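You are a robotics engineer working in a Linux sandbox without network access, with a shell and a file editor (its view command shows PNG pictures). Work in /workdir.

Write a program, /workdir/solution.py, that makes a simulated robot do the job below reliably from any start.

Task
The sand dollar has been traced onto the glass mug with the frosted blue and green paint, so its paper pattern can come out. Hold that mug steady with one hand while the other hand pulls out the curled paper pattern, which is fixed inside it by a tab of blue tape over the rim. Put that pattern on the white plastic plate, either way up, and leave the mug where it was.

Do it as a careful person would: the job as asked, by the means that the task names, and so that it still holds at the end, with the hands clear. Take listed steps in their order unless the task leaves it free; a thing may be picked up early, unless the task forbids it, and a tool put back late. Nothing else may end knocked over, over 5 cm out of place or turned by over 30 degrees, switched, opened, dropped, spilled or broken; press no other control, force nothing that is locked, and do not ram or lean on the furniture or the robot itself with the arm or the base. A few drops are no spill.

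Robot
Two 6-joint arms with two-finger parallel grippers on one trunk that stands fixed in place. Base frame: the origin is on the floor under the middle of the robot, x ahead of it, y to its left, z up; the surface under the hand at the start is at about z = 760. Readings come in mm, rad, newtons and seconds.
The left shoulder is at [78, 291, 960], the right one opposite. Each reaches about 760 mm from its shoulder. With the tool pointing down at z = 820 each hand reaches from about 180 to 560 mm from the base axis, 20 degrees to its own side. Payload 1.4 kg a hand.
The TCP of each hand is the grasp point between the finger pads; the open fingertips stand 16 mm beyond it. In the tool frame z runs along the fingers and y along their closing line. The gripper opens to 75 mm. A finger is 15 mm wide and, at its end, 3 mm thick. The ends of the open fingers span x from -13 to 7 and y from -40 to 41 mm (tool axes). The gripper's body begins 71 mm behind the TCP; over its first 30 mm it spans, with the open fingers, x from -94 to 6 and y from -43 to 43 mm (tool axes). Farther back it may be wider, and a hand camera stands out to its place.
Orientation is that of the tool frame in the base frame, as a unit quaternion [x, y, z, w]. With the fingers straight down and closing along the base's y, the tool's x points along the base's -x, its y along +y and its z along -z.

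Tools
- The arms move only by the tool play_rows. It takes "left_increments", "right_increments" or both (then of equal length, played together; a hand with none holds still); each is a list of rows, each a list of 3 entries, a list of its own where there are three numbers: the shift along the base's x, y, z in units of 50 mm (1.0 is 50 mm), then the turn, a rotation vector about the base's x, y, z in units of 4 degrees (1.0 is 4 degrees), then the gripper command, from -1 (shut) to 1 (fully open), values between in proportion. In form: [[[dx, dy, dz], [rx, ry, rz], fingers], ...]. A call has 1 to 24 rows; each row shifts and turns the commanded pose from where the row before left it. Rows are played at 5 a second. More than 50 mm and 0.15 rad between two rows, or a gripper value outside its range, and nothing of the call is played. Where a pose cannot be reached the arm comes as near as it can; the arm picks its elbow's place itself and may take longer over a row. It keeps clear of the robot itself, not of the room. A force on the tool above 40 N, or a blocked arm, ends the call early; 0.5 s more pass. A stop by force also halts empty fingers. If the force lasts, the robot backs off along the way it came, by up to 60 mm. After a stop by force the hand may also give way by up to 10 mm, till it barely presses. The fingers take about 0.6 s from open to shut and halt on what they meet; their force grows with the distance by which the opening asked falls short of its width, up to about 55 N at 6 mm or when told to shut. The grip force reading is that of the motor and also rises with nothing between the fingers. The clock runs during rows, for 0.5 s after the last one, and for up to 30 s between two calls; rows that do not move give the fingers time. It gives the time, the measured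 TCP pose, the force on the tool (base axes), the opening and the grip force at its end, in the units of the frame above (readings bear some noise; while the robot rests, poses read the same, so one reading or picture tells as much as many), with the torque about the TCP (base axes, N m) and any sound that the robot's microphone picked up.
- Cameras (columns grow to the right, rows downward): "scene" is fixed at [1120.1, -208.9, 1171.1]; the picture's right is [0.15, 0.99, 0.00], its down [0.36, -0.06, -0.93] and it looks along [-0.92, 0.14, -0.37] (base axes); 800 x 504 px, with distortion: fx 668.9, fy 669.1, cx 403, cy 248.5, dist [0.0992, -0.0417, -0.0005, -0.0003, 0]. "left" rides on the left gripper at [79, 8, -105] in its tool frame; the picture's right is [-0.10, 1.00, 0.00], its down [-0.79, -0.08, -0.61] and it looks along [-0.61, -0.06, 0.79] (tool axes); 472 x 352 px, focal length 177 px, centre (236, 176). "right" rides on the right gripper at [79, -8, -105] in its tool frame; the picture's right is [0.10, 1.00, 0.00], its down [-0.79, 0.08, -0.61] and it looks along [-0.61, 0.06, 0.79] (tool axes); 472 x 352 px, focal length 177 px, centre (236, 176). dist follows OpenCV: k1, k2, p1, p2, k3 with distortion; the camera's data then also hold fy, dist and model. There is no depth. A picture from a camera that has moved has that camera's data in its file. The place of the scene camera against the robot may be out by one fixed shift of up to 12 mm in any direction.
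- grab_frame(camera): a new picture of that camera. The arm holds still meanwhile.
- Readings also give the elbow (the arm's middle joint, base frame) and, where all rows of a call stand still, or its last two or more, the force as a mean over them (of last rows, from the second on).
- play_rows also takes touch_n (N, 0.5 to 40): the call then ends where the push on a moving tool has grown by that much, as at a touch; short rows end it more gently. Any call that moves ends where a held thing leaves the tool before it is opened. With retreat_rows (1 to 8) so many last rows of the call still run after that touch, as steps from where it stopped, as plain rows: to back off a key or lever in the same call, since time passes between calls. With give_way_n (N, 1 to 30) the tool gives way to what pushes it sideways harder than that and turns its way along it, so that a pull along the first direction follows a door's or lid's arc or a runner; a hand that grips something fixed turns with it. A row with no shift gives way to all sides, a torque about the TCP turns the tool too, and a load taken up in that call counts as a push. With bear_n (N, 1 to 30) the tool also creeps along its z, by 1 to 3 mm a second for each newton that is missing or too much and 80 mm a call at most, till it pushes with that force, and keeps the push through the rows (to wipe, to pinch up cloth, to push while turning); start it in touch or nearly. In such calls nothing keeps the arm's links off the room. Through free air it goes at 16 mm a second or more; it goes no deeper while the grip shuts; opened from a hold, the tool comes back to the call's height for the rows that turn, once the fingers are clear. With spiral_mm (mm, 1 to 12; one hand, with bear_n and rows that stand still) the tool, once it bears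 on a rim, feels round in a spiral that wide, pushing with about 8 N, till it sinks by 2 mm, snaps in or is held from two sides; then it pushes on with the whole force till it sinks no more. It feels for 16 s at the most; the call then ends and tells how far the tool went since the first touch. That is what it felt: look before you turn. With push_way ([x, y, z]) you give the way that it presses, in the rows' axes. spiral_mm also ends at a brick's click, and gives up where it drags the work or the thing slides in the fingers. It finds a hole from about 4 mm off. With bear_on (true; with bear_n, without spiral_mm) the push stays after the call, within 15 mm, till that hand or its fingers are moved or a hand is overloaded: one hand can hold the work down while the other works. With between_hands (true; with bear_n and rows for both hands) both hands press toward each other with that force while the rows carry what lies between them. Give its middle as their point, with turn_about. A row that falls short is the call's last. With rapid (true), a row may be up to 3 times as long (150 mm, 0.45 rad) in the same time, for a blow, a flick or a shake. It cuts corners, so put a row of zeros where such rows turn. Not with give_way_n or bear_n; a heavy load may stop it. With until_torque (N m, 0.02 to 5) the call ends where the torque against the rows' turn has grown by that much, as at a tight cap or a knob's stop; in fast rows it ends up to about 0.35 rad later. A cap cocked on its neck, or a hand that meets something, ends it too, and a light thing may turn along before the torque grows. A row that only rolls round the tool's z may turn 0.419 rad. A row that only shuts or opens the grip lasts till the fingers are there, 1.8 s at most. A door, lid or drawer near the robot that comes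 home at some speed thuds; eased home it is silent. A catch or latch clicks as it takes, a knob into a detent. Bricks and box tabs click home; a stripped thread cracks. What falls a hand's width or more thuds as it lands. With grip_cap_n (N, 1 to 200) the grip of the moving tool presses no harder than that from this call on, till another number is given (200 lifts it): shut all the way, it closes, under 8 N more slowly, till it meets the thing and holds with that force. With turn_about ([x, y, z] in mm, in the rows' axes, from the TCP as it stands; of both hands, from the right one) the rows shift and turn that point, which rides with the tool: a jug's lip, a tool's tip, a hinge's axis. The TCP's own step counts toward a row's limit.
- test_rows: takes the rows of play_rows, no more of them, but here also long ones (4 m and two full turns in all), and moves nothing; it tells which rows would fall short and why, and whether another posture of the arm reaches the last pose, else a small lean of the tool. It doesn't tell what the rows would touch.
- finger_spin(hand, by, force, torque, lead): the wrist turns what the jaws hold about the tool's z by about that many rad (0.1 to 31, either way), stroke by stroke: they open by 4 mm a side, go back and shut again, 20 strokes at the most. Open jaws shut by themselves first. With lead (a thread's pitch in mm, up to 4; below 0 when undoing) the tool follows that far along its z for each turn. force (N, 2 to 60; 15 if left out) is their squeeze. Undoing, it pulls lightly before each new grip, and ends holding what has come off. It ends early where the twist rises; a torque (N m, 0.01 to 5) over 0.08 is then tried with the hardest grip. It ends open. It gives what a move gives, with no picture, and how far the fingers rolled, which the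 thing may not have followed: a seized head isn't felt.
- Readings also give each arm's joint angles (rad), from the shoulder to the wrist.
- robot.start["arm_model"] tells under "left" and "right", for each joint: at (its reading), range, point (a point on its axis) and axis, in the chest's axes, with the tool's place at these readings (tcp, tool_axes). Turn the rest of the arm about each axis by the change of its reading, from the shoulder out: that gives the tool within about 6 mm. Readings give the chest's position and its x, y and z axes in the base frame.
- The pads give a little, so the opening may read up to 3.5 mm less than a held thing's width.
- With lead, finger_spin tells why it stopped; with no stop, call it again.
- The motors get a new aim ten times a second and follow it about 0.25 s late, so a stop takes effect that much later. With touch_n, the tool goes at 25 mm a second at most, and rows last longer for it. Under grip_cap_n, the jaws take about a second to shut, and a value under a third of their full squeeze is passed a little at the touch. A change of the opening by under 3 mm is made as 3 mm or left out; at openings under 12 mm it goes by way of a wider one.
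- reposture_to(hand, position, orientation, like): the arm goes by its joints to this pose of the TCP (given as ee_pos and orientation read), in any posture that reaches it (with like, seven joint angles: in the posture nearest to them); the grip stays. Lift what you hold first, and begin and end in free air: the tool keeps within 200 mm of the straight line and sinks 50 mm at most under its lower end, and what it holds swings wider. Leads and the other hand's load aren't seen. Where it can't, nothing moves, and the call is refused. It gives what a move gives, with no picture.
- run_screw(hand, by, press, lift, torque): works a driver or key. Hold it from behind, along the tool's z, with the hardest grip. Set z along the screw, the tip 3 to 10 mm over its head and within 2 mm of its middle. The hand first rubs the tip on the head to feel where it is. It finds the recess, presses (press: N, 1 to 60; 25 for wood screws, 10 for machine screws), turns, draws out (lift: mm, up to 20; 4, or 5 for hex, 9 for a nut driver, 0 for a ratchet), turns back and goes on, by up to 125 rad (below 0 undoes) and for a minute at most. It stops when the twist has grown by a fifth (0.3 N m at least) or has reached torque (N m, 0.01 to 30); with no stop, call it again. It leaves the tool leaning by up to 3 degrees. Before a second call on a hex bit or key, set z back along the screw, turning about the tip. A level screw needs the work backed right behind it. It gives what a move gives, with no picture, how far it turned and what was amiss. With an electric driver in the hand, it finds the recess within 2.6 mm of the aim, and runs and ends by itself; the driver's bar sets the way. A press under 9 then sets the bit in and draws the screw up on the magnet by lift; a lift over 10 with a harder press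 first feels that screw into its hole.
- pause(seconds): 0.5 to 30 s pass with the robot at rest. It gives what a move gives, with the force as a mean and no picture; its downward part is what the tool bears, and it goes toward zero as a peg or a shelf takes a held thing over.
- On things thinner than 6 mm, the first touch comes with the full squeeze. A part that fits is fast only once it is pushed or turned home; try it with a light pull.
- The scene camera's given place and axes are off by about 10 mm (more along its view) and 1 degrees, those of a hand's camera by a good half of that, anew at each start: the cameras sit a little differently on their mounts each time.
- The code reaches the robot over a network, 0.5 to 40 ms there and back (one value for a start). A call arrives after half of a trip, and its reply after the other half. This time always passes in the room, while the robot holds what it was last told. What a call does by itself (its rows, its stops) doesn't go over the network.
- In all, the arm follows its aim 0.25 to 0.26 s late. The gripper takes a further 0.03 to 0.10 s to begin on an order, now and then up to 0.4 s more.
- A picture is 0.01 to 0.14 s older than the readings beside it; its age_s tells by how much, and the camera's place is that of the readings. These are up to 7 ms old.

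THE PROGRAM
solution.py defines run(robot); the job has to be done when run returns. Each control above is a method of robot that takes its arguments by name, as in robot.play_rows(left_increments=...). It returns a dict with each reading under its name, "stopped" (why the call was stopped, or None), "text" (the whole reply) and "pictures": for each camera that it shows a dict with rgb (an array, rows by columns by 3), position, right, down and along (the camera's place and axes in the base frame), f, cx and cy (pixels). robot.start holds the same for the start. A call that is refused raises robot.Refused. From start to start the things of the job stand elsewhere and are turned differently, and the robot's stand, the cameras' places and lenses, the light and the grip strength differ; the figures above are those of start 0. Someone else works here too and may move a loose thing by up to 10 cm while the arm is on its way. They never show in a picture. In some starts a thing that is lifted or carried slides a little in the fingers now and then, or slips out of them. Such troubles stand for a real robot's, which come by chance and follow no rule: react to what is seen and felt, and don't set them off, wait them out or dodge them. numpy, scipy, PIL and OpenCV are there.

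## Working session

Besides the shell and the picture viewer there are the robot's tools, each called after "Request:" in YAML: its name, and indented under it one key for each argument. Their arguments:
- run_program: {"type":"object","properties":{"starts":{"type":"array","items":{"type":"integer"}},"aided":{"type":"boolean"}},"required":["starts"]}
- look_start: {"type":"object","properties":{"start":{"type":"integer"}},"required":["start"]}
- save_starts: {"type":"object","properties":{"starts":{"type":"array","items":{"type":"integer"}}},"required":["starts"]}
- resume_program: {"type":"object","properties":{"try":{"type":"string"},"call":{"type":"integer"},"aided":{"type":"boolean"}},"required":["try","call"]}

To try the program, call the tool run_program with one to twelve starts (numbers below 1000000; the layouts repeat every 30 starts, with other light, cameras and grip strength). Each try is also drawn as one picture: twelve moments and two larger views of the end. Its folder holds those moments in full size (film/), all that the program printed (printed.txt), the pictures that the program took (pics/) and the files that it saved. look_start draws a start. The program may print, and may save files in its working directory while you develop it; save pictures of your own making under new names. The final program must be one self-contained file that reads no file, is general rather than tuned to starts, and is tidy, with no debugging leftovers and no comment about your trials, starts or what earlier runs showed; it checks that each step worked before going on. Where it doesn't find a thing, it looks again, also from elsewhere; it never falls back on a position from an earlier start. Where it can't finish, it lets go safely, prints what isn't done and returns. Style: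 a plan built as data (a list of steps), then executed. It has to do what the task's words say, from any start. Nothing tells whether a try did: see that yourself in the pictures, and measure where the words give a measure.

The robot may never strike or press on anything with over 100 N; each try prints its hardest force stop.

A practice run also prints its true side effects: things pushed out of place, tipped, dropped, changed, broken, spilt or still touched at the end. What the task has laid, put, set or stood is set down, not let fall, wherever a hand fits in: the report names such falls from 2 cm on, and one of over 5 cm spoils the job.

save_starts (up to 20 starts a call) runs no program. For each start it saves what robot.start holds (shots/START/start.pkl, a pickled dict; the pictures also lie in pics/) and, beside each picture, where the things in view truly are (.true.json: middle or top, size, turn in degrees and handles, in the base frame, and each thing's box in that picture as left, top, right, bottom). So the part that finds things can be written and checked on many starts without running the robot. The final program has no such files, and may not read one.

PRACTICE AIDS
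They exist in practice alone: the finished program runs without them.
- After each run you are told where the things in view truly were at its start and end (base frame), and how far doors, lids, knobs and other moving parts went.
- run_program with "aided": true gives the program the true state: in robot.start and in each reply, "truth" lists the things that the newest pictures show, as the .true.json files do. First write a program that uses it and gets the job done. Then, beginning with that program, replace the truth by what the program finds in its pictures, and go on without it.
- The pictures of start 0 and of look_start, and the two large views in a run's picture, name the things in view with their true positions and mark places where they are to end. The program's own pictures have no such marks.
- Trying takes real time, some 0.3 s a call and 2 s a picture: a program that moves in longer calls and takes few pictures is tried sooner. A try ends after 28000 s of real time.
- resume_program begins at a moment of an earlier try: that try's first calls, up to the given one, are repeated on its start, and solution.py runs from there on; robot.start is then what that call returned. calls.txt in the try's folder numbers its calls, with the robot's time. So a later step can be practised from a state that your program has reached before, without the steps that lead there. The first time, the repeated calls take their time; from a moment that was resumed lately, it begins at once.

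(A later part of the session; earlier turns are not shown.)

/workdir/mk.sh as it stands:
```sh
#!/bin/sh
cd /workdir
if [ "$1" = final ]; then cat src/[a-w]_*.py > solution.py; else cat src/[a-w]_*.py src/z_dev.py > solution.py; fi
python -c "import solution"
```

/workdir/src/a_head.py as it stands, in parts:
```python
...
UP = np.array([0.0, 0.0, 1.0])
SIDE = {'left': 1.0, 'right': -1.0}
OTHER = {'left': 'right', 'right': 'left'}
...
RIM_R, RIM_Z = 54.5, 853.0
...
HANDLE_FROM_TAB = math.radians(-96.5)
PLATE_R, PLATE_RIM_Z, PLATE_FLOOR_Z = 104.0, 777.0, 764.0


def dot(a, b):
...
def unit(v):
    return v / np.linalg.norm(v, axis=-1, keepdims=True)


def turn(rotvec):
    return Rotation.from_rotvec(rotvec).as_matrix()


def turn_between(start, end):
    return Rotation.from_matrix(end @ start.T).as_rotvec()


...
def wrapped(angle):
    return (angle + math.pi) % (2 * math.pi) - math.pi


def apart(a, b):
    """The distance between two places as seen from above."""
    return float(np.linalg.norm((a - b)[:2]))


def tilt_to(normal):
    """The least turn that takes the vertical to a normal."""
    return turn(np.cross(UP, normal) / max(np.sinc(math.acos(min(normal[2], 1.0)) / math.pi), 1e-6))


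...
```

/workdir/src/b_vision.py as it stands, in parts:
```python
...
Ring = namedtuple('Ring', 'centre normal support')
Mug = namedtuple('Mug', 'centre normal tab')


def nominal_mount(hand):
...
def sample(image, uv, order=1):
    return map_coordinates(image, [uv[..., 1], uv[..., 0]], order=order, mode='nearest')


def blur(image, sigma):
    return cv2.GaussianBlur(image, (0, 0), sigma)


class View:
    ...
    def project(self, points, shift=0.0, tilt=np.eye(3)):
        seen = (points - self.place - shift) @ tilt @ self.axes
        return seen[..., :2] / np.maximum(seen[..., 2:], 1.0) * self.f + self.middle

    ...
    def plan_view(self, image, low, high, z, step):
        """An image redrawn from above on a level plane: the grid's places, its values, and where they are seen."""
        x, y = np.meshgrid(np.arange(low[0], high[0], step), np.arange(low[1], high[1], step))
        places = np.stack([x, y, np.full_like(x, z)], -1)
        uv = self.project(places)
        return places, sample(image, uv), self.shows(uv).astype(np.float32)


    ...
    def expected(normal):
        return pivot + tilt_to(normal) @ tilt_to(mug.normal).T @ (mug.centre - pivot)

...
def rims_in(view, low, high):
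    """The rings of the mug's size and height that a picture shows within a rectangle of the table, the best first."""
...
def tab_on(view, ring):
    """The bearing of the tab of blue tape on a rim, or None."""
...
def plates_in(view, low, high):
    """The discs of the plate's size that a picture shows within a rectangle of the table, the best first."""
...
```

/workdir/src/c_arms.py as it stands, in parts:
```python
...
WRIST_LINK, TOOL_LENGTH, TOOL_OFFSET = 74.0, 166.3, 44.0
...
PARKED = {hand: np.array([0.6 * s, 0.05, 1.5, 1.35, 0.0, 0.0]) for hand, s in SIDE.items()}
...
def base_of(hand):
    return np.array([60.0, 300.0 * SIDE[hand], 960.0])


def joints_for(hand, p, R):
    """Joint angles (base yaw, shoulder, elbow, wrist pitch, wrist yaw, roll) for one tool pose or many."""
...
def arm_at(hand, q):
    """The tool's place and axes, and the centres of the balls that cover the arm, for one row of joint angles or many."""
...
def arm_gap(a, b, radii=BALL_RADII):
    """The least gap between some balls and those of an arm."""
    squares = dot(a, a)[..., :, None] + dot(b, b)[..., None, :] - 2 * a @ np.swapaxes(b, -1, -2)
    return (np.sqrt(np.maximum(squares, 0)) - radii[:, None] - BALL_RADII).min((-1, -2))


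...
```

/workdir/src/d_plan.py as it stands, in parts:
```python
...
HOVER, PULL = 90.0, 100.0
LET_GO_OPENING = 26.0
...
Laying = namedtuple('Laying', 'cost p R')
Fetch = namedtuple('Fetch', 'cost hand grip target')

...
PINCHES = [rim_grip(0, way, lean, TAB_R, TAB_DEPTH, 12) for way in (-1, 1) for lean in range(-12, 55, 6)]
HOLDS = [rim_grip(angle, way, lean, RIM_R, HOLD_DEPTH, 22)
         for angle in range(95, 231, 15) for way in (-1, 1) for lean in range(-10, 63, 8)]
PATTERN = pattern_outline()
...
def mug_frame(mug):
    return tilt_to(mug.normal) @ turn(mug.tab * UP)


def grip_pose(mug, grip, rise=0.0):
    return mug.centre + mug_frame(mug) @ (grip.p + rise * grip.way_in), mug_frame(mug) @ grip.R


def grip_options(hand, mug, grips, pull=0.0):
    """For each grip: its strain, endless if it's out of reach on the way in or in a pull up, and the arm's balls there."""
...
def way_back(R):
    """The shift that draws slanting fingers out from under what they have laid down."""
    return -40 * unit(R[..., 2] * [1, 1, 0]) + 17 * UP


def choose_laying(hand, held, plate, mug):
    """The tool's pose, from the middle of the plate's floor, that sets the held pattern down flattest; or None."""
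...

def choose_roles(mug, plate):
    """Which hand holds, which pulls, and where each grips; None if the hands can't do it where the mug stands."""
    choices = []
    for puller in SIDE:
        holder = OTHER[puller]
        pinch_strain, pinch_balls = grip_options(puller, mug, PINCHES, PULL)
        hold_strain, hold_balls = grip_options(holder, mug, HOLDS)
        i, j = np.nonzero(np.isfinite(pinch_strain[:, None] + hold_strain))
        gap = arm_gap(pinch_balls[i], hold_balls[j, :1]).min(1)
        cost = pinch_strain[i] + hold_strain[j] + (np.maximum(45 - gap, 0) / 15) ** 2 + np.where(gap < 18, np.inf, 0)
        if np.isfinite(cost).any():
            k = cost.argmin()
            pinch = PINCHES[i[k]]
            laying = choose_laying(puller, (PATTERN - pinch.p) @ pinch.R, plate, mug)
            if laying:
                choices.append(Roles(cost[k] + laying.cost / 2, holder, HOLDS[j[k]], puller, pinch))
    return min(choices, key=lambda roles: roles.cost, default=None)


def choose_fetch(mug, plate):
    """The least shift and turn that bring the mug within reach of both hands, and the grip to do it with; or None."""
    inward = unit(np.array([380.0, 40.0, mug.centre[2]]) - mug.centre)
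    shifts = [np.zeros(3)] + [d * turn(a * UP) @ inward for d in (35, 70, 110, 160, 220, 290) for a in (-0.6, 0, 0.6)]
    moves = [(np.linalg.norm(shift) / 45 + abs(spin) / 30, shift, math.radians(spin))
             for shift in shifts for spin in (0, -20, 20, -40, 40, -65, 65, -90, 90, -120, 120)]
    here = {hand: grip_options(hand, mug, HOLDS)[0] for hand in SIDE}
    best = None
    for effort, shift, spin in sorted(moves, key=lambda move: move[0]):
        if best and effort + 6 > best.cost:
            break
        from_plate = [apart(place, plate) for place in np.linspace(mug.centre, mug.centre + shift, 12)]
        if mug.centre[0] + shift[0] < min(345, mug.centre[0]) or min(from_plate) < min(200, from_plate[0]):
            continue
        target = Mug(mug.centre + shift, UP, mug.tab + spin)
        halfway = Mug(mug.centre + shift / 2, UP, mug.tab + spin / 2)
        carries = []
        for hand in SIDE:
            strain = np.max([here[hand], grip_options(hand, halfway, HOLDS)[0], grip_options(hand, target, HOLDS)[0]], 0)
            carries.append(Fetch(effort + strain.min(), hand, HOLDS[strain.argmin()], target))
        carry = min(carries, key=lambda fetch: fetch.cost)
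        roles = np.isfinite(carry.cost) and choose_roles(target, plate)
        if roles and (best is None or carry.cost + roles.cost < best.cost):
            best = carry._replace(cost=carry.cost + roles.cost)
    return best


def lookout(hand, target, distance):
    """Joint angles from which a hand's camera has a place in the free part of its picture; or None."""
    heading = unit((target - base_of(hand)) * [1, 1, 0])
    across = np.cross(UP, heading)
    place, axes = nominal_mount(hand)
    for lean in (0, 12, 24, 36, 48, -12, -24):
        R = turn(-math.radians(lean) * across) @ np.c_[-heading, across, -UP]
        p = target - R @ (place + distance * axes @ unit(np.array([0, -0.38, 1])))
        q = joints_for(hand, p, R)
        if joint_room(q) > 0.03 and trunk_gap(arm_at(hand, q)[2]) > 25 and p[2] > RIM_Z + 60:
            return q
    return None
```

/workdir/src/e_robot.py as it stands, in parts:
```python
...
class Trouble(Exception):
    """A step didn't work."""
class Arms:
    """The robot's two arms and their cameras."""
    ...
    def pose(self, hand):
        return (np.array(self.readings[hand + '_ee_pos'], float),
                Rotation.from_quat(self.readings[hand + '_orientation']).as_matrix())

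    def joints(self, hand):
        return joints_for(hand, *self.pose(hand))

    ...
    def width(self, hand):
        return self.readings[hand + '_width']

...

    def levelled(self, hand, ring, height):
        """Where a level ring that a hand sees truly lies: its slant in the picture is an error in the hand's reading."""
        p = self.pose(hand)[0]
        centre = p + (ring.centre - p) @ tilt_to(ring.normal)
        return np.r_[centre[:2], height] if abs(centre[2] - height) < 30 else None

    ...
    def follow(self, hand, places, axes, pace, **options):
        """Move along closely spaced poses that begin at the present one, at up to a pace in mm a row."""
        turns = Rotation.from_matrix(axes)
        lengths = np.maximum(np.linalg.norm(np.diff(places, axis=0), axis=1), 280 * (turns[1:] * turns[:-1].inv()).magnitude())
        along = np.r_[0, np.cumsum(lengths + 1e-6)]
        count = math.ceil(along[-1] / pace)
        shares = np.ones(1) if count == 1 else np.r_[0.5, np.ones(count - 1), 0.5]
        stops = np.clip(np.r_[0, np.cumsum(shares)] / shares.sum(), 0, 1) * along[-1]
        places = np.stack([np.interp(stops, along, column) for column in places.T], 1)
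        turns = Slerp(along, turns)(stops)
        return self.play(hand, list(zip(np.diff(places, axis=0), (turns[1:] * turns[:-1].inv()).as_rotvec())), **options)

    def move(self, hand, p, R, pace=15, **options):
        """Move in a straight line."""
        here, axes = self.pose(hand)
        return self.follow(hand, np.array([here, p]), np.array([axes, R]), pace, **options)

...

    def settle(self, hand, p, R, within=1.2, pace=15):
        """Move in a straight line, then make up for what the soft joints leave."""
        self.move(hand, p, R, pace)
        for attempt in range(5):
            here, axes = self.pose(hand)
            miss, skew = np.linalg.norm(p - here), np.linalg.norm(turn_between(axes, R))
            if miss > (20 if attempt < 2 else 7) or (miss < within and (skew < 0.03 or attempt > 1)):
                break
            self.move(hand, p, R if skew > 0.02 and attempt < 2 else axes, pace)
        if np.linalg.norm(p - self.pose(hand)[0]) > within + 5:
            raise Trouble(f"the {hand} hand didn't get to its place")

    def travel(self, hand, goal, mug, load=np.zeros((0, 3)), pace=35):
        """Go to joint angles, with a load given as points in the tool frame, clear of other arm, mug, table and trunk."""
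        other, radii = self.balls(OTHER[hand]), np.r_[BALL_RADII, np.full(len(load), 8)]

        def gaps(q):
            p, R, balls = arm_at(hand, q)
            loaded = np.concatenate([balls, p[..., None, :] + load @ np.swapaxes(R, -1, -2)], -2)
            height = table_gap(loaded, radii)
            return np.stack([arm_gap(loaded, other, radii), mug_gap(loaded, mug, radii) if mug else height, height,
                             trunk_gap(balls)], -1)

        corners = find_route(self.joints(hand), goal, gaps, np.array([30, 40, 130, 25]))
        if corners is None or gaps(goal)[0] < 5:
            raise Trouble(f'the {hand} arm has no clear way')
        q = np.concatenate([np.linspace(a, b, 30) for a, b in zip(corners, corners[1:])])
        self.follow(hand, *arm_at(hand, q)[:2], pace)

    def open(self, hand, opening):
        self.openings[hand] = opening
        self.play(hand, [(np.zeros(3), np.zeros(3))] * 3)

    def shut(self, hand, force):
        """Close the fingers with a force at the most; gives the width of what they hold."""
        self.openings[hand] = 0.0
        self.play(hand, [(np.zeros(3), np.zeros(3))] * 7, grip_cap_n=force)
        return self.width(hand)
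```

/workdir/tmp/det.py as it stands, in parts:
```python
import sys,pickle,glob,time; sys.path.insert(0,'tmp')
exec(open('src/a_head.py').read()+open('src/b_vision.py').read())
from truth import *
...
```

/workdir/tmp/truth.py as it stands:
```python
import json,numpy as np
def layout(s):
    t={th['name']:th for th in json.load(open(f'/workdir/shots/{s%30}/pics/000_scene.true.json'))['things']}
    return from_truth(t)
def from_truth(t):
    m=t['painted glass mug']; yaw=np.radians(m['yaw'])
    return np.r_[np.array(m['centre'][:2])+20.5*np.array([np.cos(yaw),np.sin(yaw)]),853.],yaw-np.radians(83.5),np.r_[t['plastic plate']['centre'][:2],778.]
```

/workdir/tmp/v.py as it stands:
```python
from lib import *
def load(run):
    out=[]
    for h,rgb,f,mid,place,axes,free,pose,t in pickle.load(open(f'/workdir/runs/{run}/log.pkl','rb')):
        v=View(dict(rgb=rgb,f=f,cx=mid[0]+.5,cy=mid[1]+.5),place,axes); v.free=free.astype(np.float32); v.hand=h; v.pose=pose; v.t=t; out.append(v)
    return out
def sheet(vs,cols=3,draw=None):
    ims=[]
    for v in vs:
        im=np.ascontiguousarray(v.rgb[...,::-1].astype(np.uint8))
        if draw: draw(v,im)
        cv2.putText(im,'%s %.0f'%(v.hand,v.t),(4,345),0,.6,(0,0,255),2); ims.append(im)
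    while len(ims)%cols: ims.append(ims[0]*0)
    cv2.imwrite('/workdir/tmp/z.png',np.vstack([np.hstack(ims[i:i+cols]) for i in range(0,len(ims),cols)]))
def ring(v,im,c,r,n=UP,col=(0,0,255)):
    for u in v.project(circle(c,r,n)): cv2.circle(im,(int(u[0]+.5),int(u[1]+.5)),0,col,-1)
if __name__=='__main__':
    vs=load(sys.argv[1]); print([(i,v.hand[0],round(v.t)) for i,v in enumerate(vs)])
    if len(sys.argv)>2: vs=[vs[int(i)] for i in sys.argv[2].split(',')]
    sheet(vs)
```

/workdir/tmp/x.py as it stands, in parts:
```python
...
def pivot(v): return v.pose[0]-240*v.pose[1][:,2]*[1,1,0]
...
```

View /workdir/tmp/z.png

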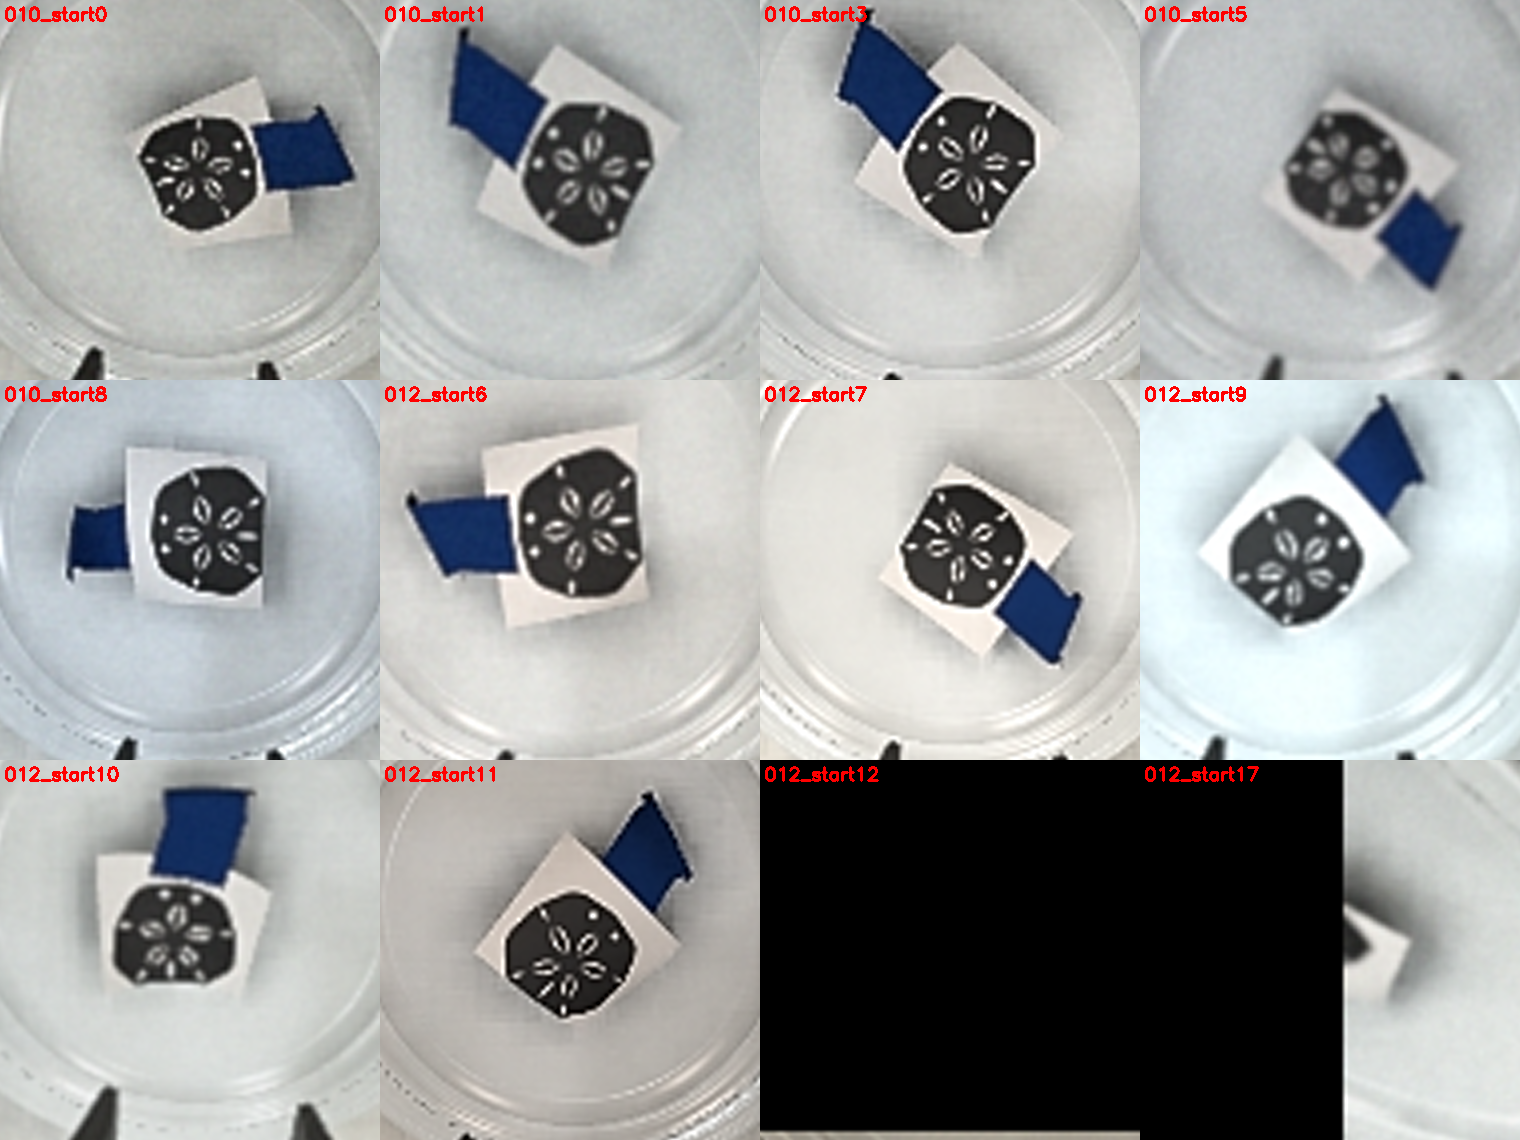

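```bash
cd /workdir; python - <<'E'
def sub(f,a,b):
    s=open(f).read(); assert s.count(a)==1,(f,a,s.count(a)); open(f,'w').write(s.replace(a,b))
sub('src/a_head.py',"""PLATE_R, PLATE_RIM_Z, PLATE_FLOOR_Z = 104.0, 777.0, 764.0
""","""PLATE_R, PLATE_RIM_Z, PLATE_FLOOR_Z = 104.0, 777.0, 764.0
LYING_Z = 770.0
""")
sub('src/b_vision.py',"""Mug = namedtuple('Mug', 'centre normal tab')
""","""Mug = namedtuple('Mug', 'centre normal tab')
Lying = namedtuple('Lying', 'disc tab')
""")
open('src/b_vision.py','a').write('''

def patterns_in(view, low, high):
    """The places within a rectangle of the table where a black disc lies with a blue tab beside it."""
    step = 1.5
    places, grey, seen = view.plan_view(view.grey, np.subtract(low, 60), np.add(high, 60), LYING_Z, step)
    blue = (sample(view.blue, view.project(places)) > 0.5) & (seen > 0)
    ground = cv2.morphologyEx(blur(grey, 2), cv2.MORPH_CLOSE, np.ones((51, 51), np.uint8))
    dark = (grey < 0.55 * ground) & (seen > 0) & (cv2.dilate(blue.astype(np.uint8), np.ones((5, 5), np.uint8)) == 0)

    def patches(mask, least, most):
        brush = cv2.getStructuringElement(cv2.MORPH_ELLIPSE, (7, 7))
        mask = cv2.morphologyEx(cv2.morphologyEx(mask.astype(np.uint8), cv2.MORPH_CLOSE, brush), cv2.MORPH_OPEN, brush)
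        count, labels, stats, _ = cv2.connectedComponentsWithStats(mask)
        return [places[labels == k].mean(0) for k in range(1, count) if least < stats[k, cv2.CC_STAT_AREA] * step ** 2 < most]

    pairs = [Lying(disc, tab) for disc in patches(dark, 750, 2800) for tab in patches(blue, 220, 1500)]
    return sorted((pair for pair in pairs if 26 < apart(*pair) < 58), key=lambda pair: abs(apart(*pair) - 41))
''')
sub('src/d_plan.py','''def choose_roles(mug, plate):
    """Which hand holds, which pulls, and where each grips; None if the hands can't do it where the mug stands."""
''','''def choose_roles(mug, plate, failed=()):
    """Which hand holds, which pulls, and where each grips; None if the hands can't do it where the mug stands.

    Grips like those that have failed, given as (hand, grip), are taken less gladly."""

    def options(hand, grips, pull):
        strain, balls = grip_options(hand, mug, grips, pull)
        for tried in (grip for who, grip in failed if who == hand):
            strain += [2.0 * (apart(grip.p, tried.p) < 20 and np.abs(grip.R - tried.R).max() < 0.2) for grip in grips]
        return strain, balls

''')
sub('src/d_plan.py',"""grip_options(puller, mug, PINCHES, PULL)
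        hold_strain, hold_balls = grip_options(holder, mug, HOLDS)""","""options(puller, PINCHES, PULL)
        hold_strain, hold_balls = options(holder, HOLDS, 0)""")
s=open('src/d_plan.py').read()
a=s.index('def choose_fetch'); b=s.index('def lookout')
s=s[:a]+'''def choose_carry(mug, target):
    """The hand and the grip that take the mug to a target most easily; the cost is endless if none can."""
    halfway = Mug((mug.centre + target.centre) / 2, UP, mug.tab + wrapped(target.tab - mug.tab) / 2)
    carries = []
    for hand in SIDE:
        strain = np.max([grip_options(hand, place, HOLDS)[0] for place in (mug, halfway, target)], 0)
        carries.append(Carry(strain.min(), hand, HOLDS[strain.argmin()], target))
    return min(carries, key=lambda carry: carry.cost)


def choose_fetch(mug, plate):
    """The carry with the least shift and turn that brings the mug well within reach of both hands; or None."""
    inward = unit(np.array([380.0, 40.0, mug.centre[2]]) - mug.centre)
    shifts = [np.zeros(3)] + [d * turn(a * UP) @ inward for d in (35, 70, 110, 160, 220, 290) for a in (-0.6, 0, 0.6)]
    moves = [(np.linalg.norm(shift) / 60 + abs(spin) / 30, shift, math.radians(spin))
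             for shift in shifts for spin in (0, -20, 20, -40, 40, -65, 65, -90, 90, -120, 120)]
    best = None
    for effort, shift, spin in sorted(moves, key=lambda move: move[0])[1:]:
        if best and effort + 6 > best.cost:
            break
        from_plate = [apart(place, plate) for place in np.linspace(mug.centre, mug.centre + shift, 12)]
        if mug.centre[0] + shift[0] < min(345, mug.centre[0]) or min(from_plate) < min(200, from_plate[0]):
            continue
        carry = choose_carry(mug, Mug(mug.centre + shift, UP, mug.tab + spin))
        roles = np.isfinite(carry.cost) and choose_roles(carry.target, plate)
        if roles and (best is None or effort + carry.cost + roles.cost < best.cost):
            best = carry._replace(cost=effort + carry.cost + roles.cost)
    return best


'''+s[b:]
s=s.replace("Fetch = namedtuple('Fetch', 'cost hand grip target')","Carry = namedtuple('Carry', 'cost hand grip target')")
open('src/d_plan.py','w').write(s)

sub('src/e_robot.py','''    def levelled(self, hand, ring, height):
        """Where a level ring that a hand sees truly lies: its slant in the picture is an error in the hand's reading."""
        p = self.pose(hand)[0]
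        centre = p + (ring.centre - p) @ tilt_to(ring.normal)
''','''    def pivot(self, hand):
        """The point about which a hand mostly tilts away from its reading: under or over its wrist."""
        p, R = self.pose(hand)
        return p - (TOOL_LENGTH + WRIST_LINK) * R[:, 2] * [1, 1, 0]

    def levelled(self, hand, ring, height):
        """Where a level ring that a hand sees truly lies: its slant in the picture is an error in the hand's reading."""
        centre = self.pivot(hand) + (ring.centre - self.pivot(hand)) @ tilt_to(ring.normal)
''')
sub('src/e_robot.py',"""        lengths = np.maximum(np.linalg.norm(np.diff(places, axis=0), axis=1), 280 * (turns[1:] * turns[:-1].inv()).magnitude())
""","""        lengths = np.max([np.linalg.norm(np.diff(places, axis=0), axis=1), 280 * (turns[1:] * turns[:-1].inv()).magnitude(),
                          220 * np.abs(np.diff(joints_for(hand, places, axes)[:, :3], axis=0)).max(1)], 0)
""")
s=open('src/e_robot.py').read()
a=s.index('    def settle'); b=s.index('    def travel')
s=s[:a]+'''    def settle(self, hand, p, R, within=2.0, pace=15):
        """Move in a straight line, then make up for what the soft joints leave; tells how far off the hand ends."""
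        self.move(hand, p, R, pace)
        for attempt in range(4):
            here, axes = self.pose(hand)
            miss, skew = np.linalg.norm(p - here), np.linalg.norm(turn_between(axes, R))
            if miss > (22 if attempt < 2 else 8) or (miss < within + attempt / 2 and (skew < 0.03 or attempt > 0)):
                break
            self.move(hand, here + 0.85 * (p - here), R if skew > 0.02 and attempt < 2 else axes, pace)
        return np.linalg.norm(p - self.pose(hand)[0])

    def reach(self, hand, p, R, within=2.0):
        if self.settle(hand, p, R, within) > 9:
            raise Trouble(f"the {hand} hand didn't get to its place")

'''+s[b:]
open('src/e_robot.py','w').write(s)
E
cat > src/f_job.py <<'E'


# ------------------------------------------------------------------ the job

AREA = (np.array([230.0, -560.0]), np.array([700.0, 520.0]))
LOOK_AT = [(440, 130), (440, -220), (470, 340), (520, -30), (450, -420), (330, 20), (580, 180), (330, 260), (570, -250)]
ON_RIM, IN_HAND, LOOSE, ON_PLATE = 'on the rim', 'in the hand', 'loose', 'on the plate'
WALL_WIDTH, TAB_WIDTH = (2, 8.5), (7, 14)
RIM_OPENING = 32.0


def in_area(place):
    return place is not None and (AREA[0] < place[:2]).all() and (place[:2] < AREA[1]).all()


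class Job:
    """What is known of the things, and the steps that work on them."""

    def __init__(self, robot):
        self.arms = Arms(robot)
        self.plate = self.mug = self.roles = None
        self.home = None  # where the mug stood, while it stands elsewhere
        self.aloft = None  # the hand that has lifted the mug, and its height at the grip
        self.pattern = ON_RIM
        self.carrier, self.held = None, np.zeros((0, 3))  # the hand with the pattern, and its outline in the tool frame
        self.at_rim = {}  # the grips that hands are at, or on their way into
        self.failed = []

    # -------------------------------------------------------------- getting about

    def go(self, hand, goal):
        loaded = hand == self.carrier
        self.arms.travel(hand, goal, self.mug, self.held if loaded else self.held[:0], 25 if loaded else 35)

    def park(self, hand):
        if np.abs(self.arms.joints(hand) - PARKED[hand]).max() > 0.15:
            self.go(hand, PARKED[hand])

    def looks_at(self, target, distances):
        """Views of a place as (hand, view), from the nearer hand first."""
        for hand in sorted(SIDE, key=lambda hand: apart(target, base_of(hand)) + 300 * (hand == self.carrier)):
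            goal = next((goal for goal in (lookout(hand, target, distance) for distance in distances) if goal is not None), None)
            if goal is not None:
                if arm_gap(arm_at(hand, goal)[2], self.arms.balls(OTHER[hand])) < 60:
                    self.park(OTHER[hand])
                self.go(hand, goal)
                yield hand, self.arms.view(hand)

    def looks_round(self, first=None):
        """Views of the table: of a likely place, or else from where the hands are, and then of one part after another."""
        if first is None:
            yield from ((hand, self.arms.view(hand)) for hand in SIDE)
        for x, y in ([] if first is None else [first[:2]]) + LOOK_AT:
            yield from itertools.islice(self.looks_at(np.array([x, y, 810.0]), (330, 400)), 1)

    # -------------------------------------------------------------- finding the things

    def plate_seen(self, hand, view):
        places = (self.arms.levelled(hand, ring, PLATE_RIM_Z) for ring in plates_in(view, *AREA) if ring.support > 0.6)
        return next(filter(in_area, places), None)

    def mug_seen(self, hand, view, support):
        """The mug with the pattern, or the one near where it last stood, and whether the tab is on its rim; or None."""
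        for ring in rims_in(view, *AREA):
            centre, tab = self.arms.levelled(hand, ring, RIM_Z), tab_on(view, ring)
            if ring.support < support or not in_area(centre) or apart(centre, self.plate) < 110:
                continue
            if tab is not None or (self.mug and apart(centre, self.mug.centre) < 130):
                return Mug(centre, UP, self.mug.tab if tab is None else tab), tab is not None
        return None

    def find_plate(self):
        for look in self.looks_round(self.plate):
            plate = self.plate_seen(*look)
            if plate is not None:
                self.plate = plate
                return
        raise Trouble("the plate isn't to be seen")

    def find_mug(self):
        for look in self.looks_round(self.mug and self.mug.centre):
            glimpse = self.mug_seen(*look, 0.33)
            for close in self.looks_at(glimpse[0].centre, (225, 290)) if glimpse else ():
                sight = self.mug_seen(*close, 0.5)
                if sight:
                    self.mug, taped = sight
                    if self.pattern in (ON_RIM, LOOSE):
                        self.pattern = ON_RIM if taped else LOOSE
                    return
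        raise Trouble("the mug isn't to be seen")

    # -------------------------------------------------------------- working at the mug

    def rim_seen(self, hand, expected):
        """The mug as a hand near it sees it; a camera too low over the rim leaves what's expected as it is."""
        view = self.arms.view(hand)
        height = (view.place - expected.centre) @ expected.normal
        if height < 30:
            return expected
        ring = rim_near(view, self.arms.pivot(hand), expected)
        if ring.support < 0.3:
            raise Trouble(f"the {hand} hand doesn't see the mug where it stood")
        tab = tab_on(view, ring) if height > 85 and self.pattern == ON_RIM else None
        if tab is not None and abs(wrapped(tab - expected.tab)) > 0.35:
            raise Trouble('the mug has been turned')
        return Mug(ring.centre, ring.normal, expected.tab if tab is None else tab)

    def pinch_rim(self, hand, grip, force, widths):
        """Bring the open fingers down over the rim, looking again on the way, and shut them; gives the mug as seen."""
        arms = self.arms
        arms.openings[hand] = RIM_OPENING
        self.go(hand, joints_for(hand, *grip_pose(self.mug, grip, HOVER)))
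        self.at_rim[hand], seen = grip, self.mug
        for rise, within in ((62, 4), (grip.depth + 19, 3), (0, 2)):
            seen = self.rim_seen(hand, seen)
            arms.reach(hand, *grip_pose(seen, grip, rise), within)
        if not widths[0] < arms.shut(hand, force) < widths[1]:
            raise Trouble(f'the {hand} fingers missed their grip on the rim')
        return seen

    def leave_rim(self, hand):
        grip = self.at_rim.pop(hand)
        self.arms.open(hand, RIM_OPENING)
        p, R = self.arms.pose(hand)
        rise = min(RIM_Z + grip.p[2] + HOVER - p[2], HOVER - 10)
        if rise > 10:
            self.arms.shift(hand, rise * R @ (grip.way_in @ grip.R))

    def set_mug_down(self):
        """Lower the lifted mug till the table takes it."""
        hand, height = self.aloft
        self.aloft = None
        for _ in range(3):
            above = self.arms.pose(hand)[0][2] - height
            touched = self.arms.shift(hand, -(above + 7) * UP, 4, touch_n=7)
            if self.arms.pose(hand)[0][2] < height + (9 if touched else -2):
                break

    def carry_mug(self, carry):
        """Lift the mug a little by its wall, set it down at the target, and see where it has come to stand."""
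        arms, hand = self.arms, carry.hand
        self.park(OTHER[hand])
        self.pinch_rim(hand, carry.grip, 45, WALL_WIDTH)
        p, R = arms.pose(hand)
        self.home, self.aloft = self.home or self.mug, (hand, p[2])
        shift = grip_pose(carry.target, carry.grip)[0] - grip_pose(self.mug, carry.grip)[0]
        arms.shift(hand, 16 * UP, 6)
        spin, self.mug = turn((carry.target.tab - self.mug.tab) * UP), carry.target
        arms.settle(hand, p + shift + 12 * UP, spin @ R, 3, 10)
        self.set_mug_down()
        self.leave_rim(hand)
        self.find_mug()

    def fetch_mug(self):
        self.roles = choose_roles(self.mug, self.plate, self.failed)
        fetch = (not self.roles or self.roles.cost > 14) and choose_fetch(self.mug, self.plate)
        if fetch:
            self.carry_mug(fetch)
            self.roles = choose_roles(self.mug, self.plate) or choose_roles(fetch.target, self.plate)
        if not self.roles:
            raise Trouble("the hands can't reach the mug")

    def return_mug(self):
        for _ in range(3):
            carry = choose_carry(self.mug, self.home)
            if not np.isfinite(carry.cost):
                raise Trouble("the hands can't reach the mug")
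            self.carry_mug(carry)
            if apart(self.mug.centre, self.home.centre) < 9:
                break
        if apart(self.mug.centre, self.home.centre) > 25:
            raise Trouble("the mug doesn't come to stand in its place")
        self.home = None

    def hold_mug(self):
        self.park(self.roles.puller)
        self.pinch_rim(self.roles.holder, self.roles.hold, 25, WALL_WIDTH)

    def pull_pattern(self):
        arms, hand = self.arms, self.roles.puller
        seen = self.pinch_rim(hand, self.roles.pinch, 25, TAB_WIDTH)
        if not WALL_WIDTH[0] < arms.width(self.roles.holder) < WALL_WIDTH[1]:
            raise Trouble('the mug is no longer held')
        p, R = arms.pose(hand)
        del self.at_rim[hand]
        self.pattern, self.carrier, self.held = IN_HAND, hand, (PATTERN @ mug_frame(seen).T + seen.centre - p) @ R
        for share, inward in ((0.18, 0), (0.45, 4), (0.72, 6), (1, 6)):
            arms.move(hand, p + mug_frame(seen) @ [-inward, 0, share * PULL], R, 8)
        if arms.width(hand) < 4:
            raise Trouble('the tab slipped out of the fingers')

    def release_mug(self):
        self.leave_rim(self.roles.holder)

    # -------------------------------------------------------------- working at the plate

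    def lay_pattern(self):
        arms, hand = self.arms, self.carrier
        self.park(OTHER[hand])
        laying = choose_laying(hand, self.held, self.plate, self.mug)
        if not laying:
            raise Trouble("the plate is out of the hand's reach")
        floor = np.r_[self.plate[:2], PLATE_FLOOR_Z]
        self.go(hand, joints_for(hand, floor + laying.p + 80 * UP, laying.R))
        rings = plates_in(arms.view(hand), floor[:2] - 110, floor[:2] + 110)
        plate = arms.levelled(hand, rings[0], PLATE_RIM_Z) if rings else None
        if plate is None or apart(plate, self.plate) > 35:
            raise Trouble('the plate stands elsewhere now')
        ring = rings[0]
        for rise in (35, 0):
            slant = tilt_to(ring.normal)
            arms.reach(hand, ring.centre + slant @ (laying.p + (rise + PLATE_FLOOR_Z - PLATE_RIM_Z) * UP), slant @ laying.R)
            if rise:
                closer = fit_plate(arms.view(hand), ring.centre, ring.normal, 0.02)
                if closer.support < 0.25 or np.linalg.norm(closer.centre - ring.centre) > 15:
                    raise Trouble('the plate stands elsewhere now')
                ring = closer
        arms.open(hand, 18)
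        self.pattern, self.carrier = LOOSE, None
        arms.open(hand, LET_GO_OPENING)
        arms.shift(hand, slant @ way_back(laying.R), 8)
        arms.shift(hand, 65 * UP)

    def check_pattern(self):
        for hand, view in self.looks_at(self.plate, (260, 320, 400)):
            for ring in plates_in(view, self.plate[:2] - 110, self.plate[:2] + 110):
                if any(apart((lying.disc + lying.tab) / 2, ring.centre) < 70
                       for lying in patterns_in(view, ring.centre[:2] - 100, ring.centre[:2] + 100)):
                    self.pattern = ON_PLATE
                    return
        raise Trouble("the pattern isn't to be seen on the plate")

    def clear_hands(self):
        for hand in SIDE:
            self.park(hand)

    def back_off(self):
        """After a trouble: set the mug down, let go of all but the pattern, and raise the hands."""
        if self.aloft:
            self.set_mug_down()
        if self.carrier and self.arms.width(self.carrier) < 4:
            self.pattern, self.carrier = LOOSE, None
        self.failed += list(self.at_rim.items())[-1:]
        for hand in reversed(list(self.at_rim)):
            self.leave_rim(hand)
        for hand in SIDE:
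            below = RIM_Z + 30 - self.arms.pose(hand)[0][2]
            if below > 10:
                self.arms.shift(hand, below * UP)


Step = namedtuple('Step', 'name action needed')

PLAN = [
    Step('find the plate', Job.find_plate, lambda job: job.pattern != ON_PLATE),
    Step('find the mug', Job.find_mug, lambda job: True),
    Step('have the mug within reach of both hands', Job.fetch_mug, lambda job: job.pattern == ON_RIM),
    Step('hold the mug', Job.hold_mug, lambda job: job.pattern == ON_RIM),
    Step('pull the pattern out', Job.pull_pattern, lambda job: job.pattern == ON_RIM),
    Step('let go of the mug', Job.release_mug, lambda job: bool(job.at_rim)),
    Step('lay the pattern on the plate', Job.lay_pattern, lambda job: job.pattern == IN_HAND),
    Step('see that the pattern lies on the plate', Job.check_pattern, lambda job: job.pattern != ON_PLATE),
    Step('put the mug back where it was', Job.return_mug, lambda job: job.home is not None),
    Step('take the hands clear', Job.clear_hands, lambda job: True),
]


def run(robot):
    job = Job(robot)
    for _ in range(4):
        try:
            for step in PLAN:
                if step.needed(job):
                    step.action(job)
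            print('Done.')
            return
        except Trouble as trouble:
            print(f"Couldn't {step.name}: {trouble}")
            job.back_off()
E
cat > src/z_dev.py <<'E'


# ---- development hooks
import pickle, os
np.set_printoptions(precision=1,suppress=True,linewidth=190)
LOG=[]; _run=run; FULL=open('full.txt','w') if __name__!='solution' or not os.path.exists('mk.sh') else open(os.devnull,'w')
_print=print
def print(*a): _print(*a); _print(*a,file=FULL,flush=True)
def note(*a): _print(*a,file=FULL,flush=True)
def _t(arms): return 't%.0f'%arms.readings['time_s']
def _wrap(cls,name,after):
    f=getattr(cls,name)
    def g(self,*a,**k):
        r=f(self,*a,**k); after(self,r,*a,**k); return r
    setattr(cls,name,g)
_wrap(Arms,'view',lambda s,v,h:LOG.append((h,v.rgb.astype(np.uint8),v.f,v.middle,v.place,v.axes,v.free.astype(bool),s.pose(h),s.readings['time_s'])))
_wrap(Arms,'shut',lambda s,w,h,f:note('   ',_t(s),'shut',h,w,s.readings[h+'_grip_force'],s.pose(h)[0]))
_wrap(Arms,'move',lambda s,r,h,p,R,*a,**k:note('          ',_t(s),'move',h,p,'miss',s.pose(h)[0]-p,np.degrees(turn_between(R,s.pose(h)[1])),'q',np.round(s.joints(h)*100).astype(int),s.readings[h+'_force']))
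_wrap(Job,'mug_seen',lambda s,r,h,v,sup:note('   ',_t(s.arms),'mug',h,r and (r[0].centre[:2],round(math.degrees(r[0].tab)),r[1])))
_wrap(Job,'plate_seen',lambda s,r,h,v:note('   ',_t(s.arms),'plate',h,r))
_play=Arms.play
def _p(self,hand,steps,**o):
    try: return _play(self,hand,steps,**o)
    finally:
        x=[l[:90] for l in self.readings.get('text','').split('\n') if l and not l.startswith(('left','right','chest','time','truth','stops so'))]
        if x or 'touch_n' in o: note('   ',_t(self),hand,self.pose(hand)[0],self.readings[hand+'_force'],self.width(hand),x)
Arms.play=_p
_fp=fit_plate
def fit_plate(view,centre,normal=UP,slack=0.06):
    r=_fp(view,centre,normal,slack)
    if slack<0.05: note('       fit_plate',r.centre-centre,np.degrees(r.normal[:2]),'sup %.2f h %.0f'%(r.support,(view.place-r.centre)@r.normal))
    return r
_rn=rim_near
def rim_near(view,pivot,mug):
    r=_rn(view,pivot,mug); t=tab_on(view,r); note('       rim #%d'%(len(LOG)-1),r.centre-mug.centre,np.degrees(r.normal[:2]),'sup %.2f h %.0f'%(r.support,(view.place-r.centre)@r.normal),t and round(math.degrees(wrapped(t-mug.tab)))); return r
_pi=patterns_in
def patterns_in(view,low,high):
    r=_pi(view,low,high); note('       patterns #%d'%(len(LOG)-1),r); return r
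def _d(g): return (round(math.degrees(math.atan2(g.p[1],g.p[0]))%360),round(math.degrees(math.asin(-g.R[2,0]))))
def _step(st):
    def act(job):
        note(_t(job.arms),st.name)
        st.action(job)
        if st.action is Job.fetch_mug and job.roles: print('roles',job.roles.puller,'%.1f'%job.roles.cost,_d(job.roles.pinch),_d(job.roles.hold),'fetched' if job.home else '')
    return st._replace(action=act)
PLAN=[_step(s) for s in PLAN]
def run(robot):
    try: _run(robot)
    finally: pickle.dump(LOG,open('log.pkl','wb'))
E
./mk.sh; cd tmp; cat > y2.py <<'E'
from v import *
for run in ('010_start0','010_start1','010_start3','010_start5','010_start8','012_start6','012_start7','012_start9','012_start10','012_start11','012_start12','012_start17','012_start20'):
    for i,v in enumerate(load(run)):
        r=patterns_in(v,*AREA)
        if r: print(run,i,round(v.t),[(p.disc[:2],round(apart(*p))) for p in r])
E
python y2.py; python det.py 2>&1 | tail -5
```

```text
010_start0 0 0 [(array([416.2, 118.2]), 41)]
010_start0 1 0 [(array([415.3, 116.5]), 43)]
010_start0 11 81 [(array([ 408.3, -202.7]), 37)]
010_start1 0 0 [(array([499.5,  89.6]), 55)]
010_start1 1 0 [(array([499.5,  89.5]), 55)]
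010_start1 2 5 [(array([544.7,  62.6]), 31)]
010_start1 3 12 [(array([530.8,  50.1]), 50)]
010_start1 15 100 [(array([ 417., -148.]), 36)]
010_start3 3 5 [(array([462.1,  17.3]), 27)]
010_start3 7 27 [(array([620.8, 175.1]), 34)]
010_start3 12 69 [(array([ 453.5, -248.5]), 37)]
010_start5 11 83 [(array([402.3, -97.5]), 39)]
010_start8 5 14 [(array([390.7,  34.7]), 58)]
010_start8 13 75 [(array([ 407.4, -333.4]), 42)]
012_start6 0 0 [(array([416.8,  27.2]), 36)]
012_start6 2 0 [(array([416.8,  27.2]), 36)]
012_start6 4 0 [(array([416.8,  27.2]), 36)]
012_start6 5 5 [(array([415.9,  20.5]), 41)]
012_start6 6 11 [(array([408.6,  21.8]), 34)]
012_start6 7 17 [(array([411.2,  19. ]), 37)]
012_start6 8 19 [(array([417.1,  17.4]), 43)]
012_start6 14 71 [(array([ 332.6, -287.6]), 38)]
012_start7 7 12 [(array([674.2,  56.1]), 52), (array([748.6, 401.7]), 55)]
012_start7 8 16 [(array([670.1,  52.8]), 54)]
012_start7 15 78 [(array([ 348.3, -147. ]), 38)]
012_start9 6 7 [(array([430. , -10.2]), 38)]
012_start9 15 74 [(array([ 722.7, -442.6]), 56)]
012_start9 16 92 [(array([ 413. , -292.6]), 42)]
012_start10 4 4 [(array([546. , 269.3]), 40)]
012_start10 10 33 [(array([541.4, 310.9]), 32)]
012_start10 11 63 [(array([ 562.9, -105. ]), 41)]
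012_start10 13 86 [(array([475.2, -56.6]), 37)]
012_start11 5 6 [(array([456.3,  97.3]), 50)]
012_start11 14 81 [(array([ 417.1, -295.3]), 42)]
012_start12 9 24 [(array([ 489.8, -174.2]), 49)]
012_start12 10 26 [(array([ 491.8, -173.1]), 54)]
012_start12 15 62 [(array([ 473.2, -180.5]), 49)]
012_start12 16 64 [(array([ 475.2, -177.7]), 53)]
012_start12 21 101 [(array([ 461.6, -187.6]), 47)]
012_start12 22 104 [(array([ 462.6, -187.5]), 57)]
012_start12 24 135 [(array([ 472.5, -202.4]), 34)]
012_start12 30 167 [(array([ 732.9, -249.5]), 57)]
012_start12 33 201 [(array([ 628.5, -418.6]), 43)]
012_start12 34 212 [(array([ 460. , -400.7]), 43)]
012_start12 40 255 [(array([ 460. , -401.5]), 43)]
012_start12 43 262 [(array([ 461.8, -401.1]), 43)]
012_start12 44 264 [(array([ 458.3, -403.2]), 42)]
012_start12 45 267 [(array([ 457.6, -405.9]), 43)]
012_start12 46 270 [(array([ 457.9, -404.5]), 43)]
012_start17 10 28 [(array([511.4, 251.2]), 57)]
012_start17 14 66 [(array([374.8, 217. ]), 44)]
012_start17 15 68 [(array([371.8, 218. ]), 48)]
012_start17 21 126 [(array([433.2,  -6.6]), 42)]
012_start17 22 133 [(array([446.2, -37.3]), 51)]
012_start17 23 136 [(array([448.2, -39.4]), 54)]
012_start17 24 138 [(array([448. , -39.6]), 56)]
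012_start17 25 158 [(array([450.7, -27.8]), 53)]
012_start20 13 59 [(array([413.2, 250.5]), 42)]
012_start20 14 62 [(array([410. , 250.2]), 46)]
012_start20 15 64 [(array([407.6, 250.9]), 50)]
012_start20 22 112 [(array([412.8, 252.6]), 43)]
012_start20 23 114 [(array([410.2, 253.2]), 46)]
012_start20 24 116 [(array([407.5, 253.2]), 50)]
012_start20 30 177 [(array([504.5,  -5.7]), 44)]
012_start20 31 179 [(array([505.2,  -8.1]), 45)]
012_start20 32 181 [(array([503.9,  -8.3]), 46)]
Traceback (most recent call last):
  File "/workdir/tmp/det.py", line 2, in <module>
    exec(open('src/a_head.py').read()+open('src/b_vision.py').read())
         ~~~~^^^^^^^^^^^^^^^^^
FileNotFoundError: [Errno 2] No such file or directory: 'src/a_head.py'
```

```bash
cd /workdir; python tmp/det.py 2>&1 | tail -8
```

```text
22 s l vis 0.2 [ 256.  -12. -129.] 0.28 t-; | vis 0.0 [ 359.  263. -105.] 0.38 n[-3.  3.];
22 s r vis 0.5 [-156. -321.   48.] 0.41 t-; | vis 0.8 [-2.  7.  2.] 0.85 n[1. 1.];
24 s l vis 0.9 [-4. -1. -0.] 0.81 t-0; [ -58. -130.   52.] 0.36 t-; | vis 0.5 [-16.  12.  -3.] 0.42 n[1. 1.];
24 s r vis 0.7 [ -90. -262.   48.] 0.45 t-; [ -86. -260.   47.] 0.36 t-; | vis 0.9 [-3. -5.  4.] 0.88 n[3. 1.];
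26 s l vis 0.0 [342. -12.  -5.] 0.29 t-; [ 413. -109. -109.] 0.28 t-; | vis 0.0
26 s r vis 1.0 [ 17.  27. -32.] 0.53 t20; [ -20. -283.   55.] 0.44 t-; | vis 0.9 [-8.  0.  2.] 0.75 n[3. 1.];
28 s l vis 0.0 | vis 0.0
28 s r vis 1.0 [-1. -0. -6.] 0.64 t2; | vis 0.9 [-4.  3.  3.] 0.81 n[1. 3.];
```

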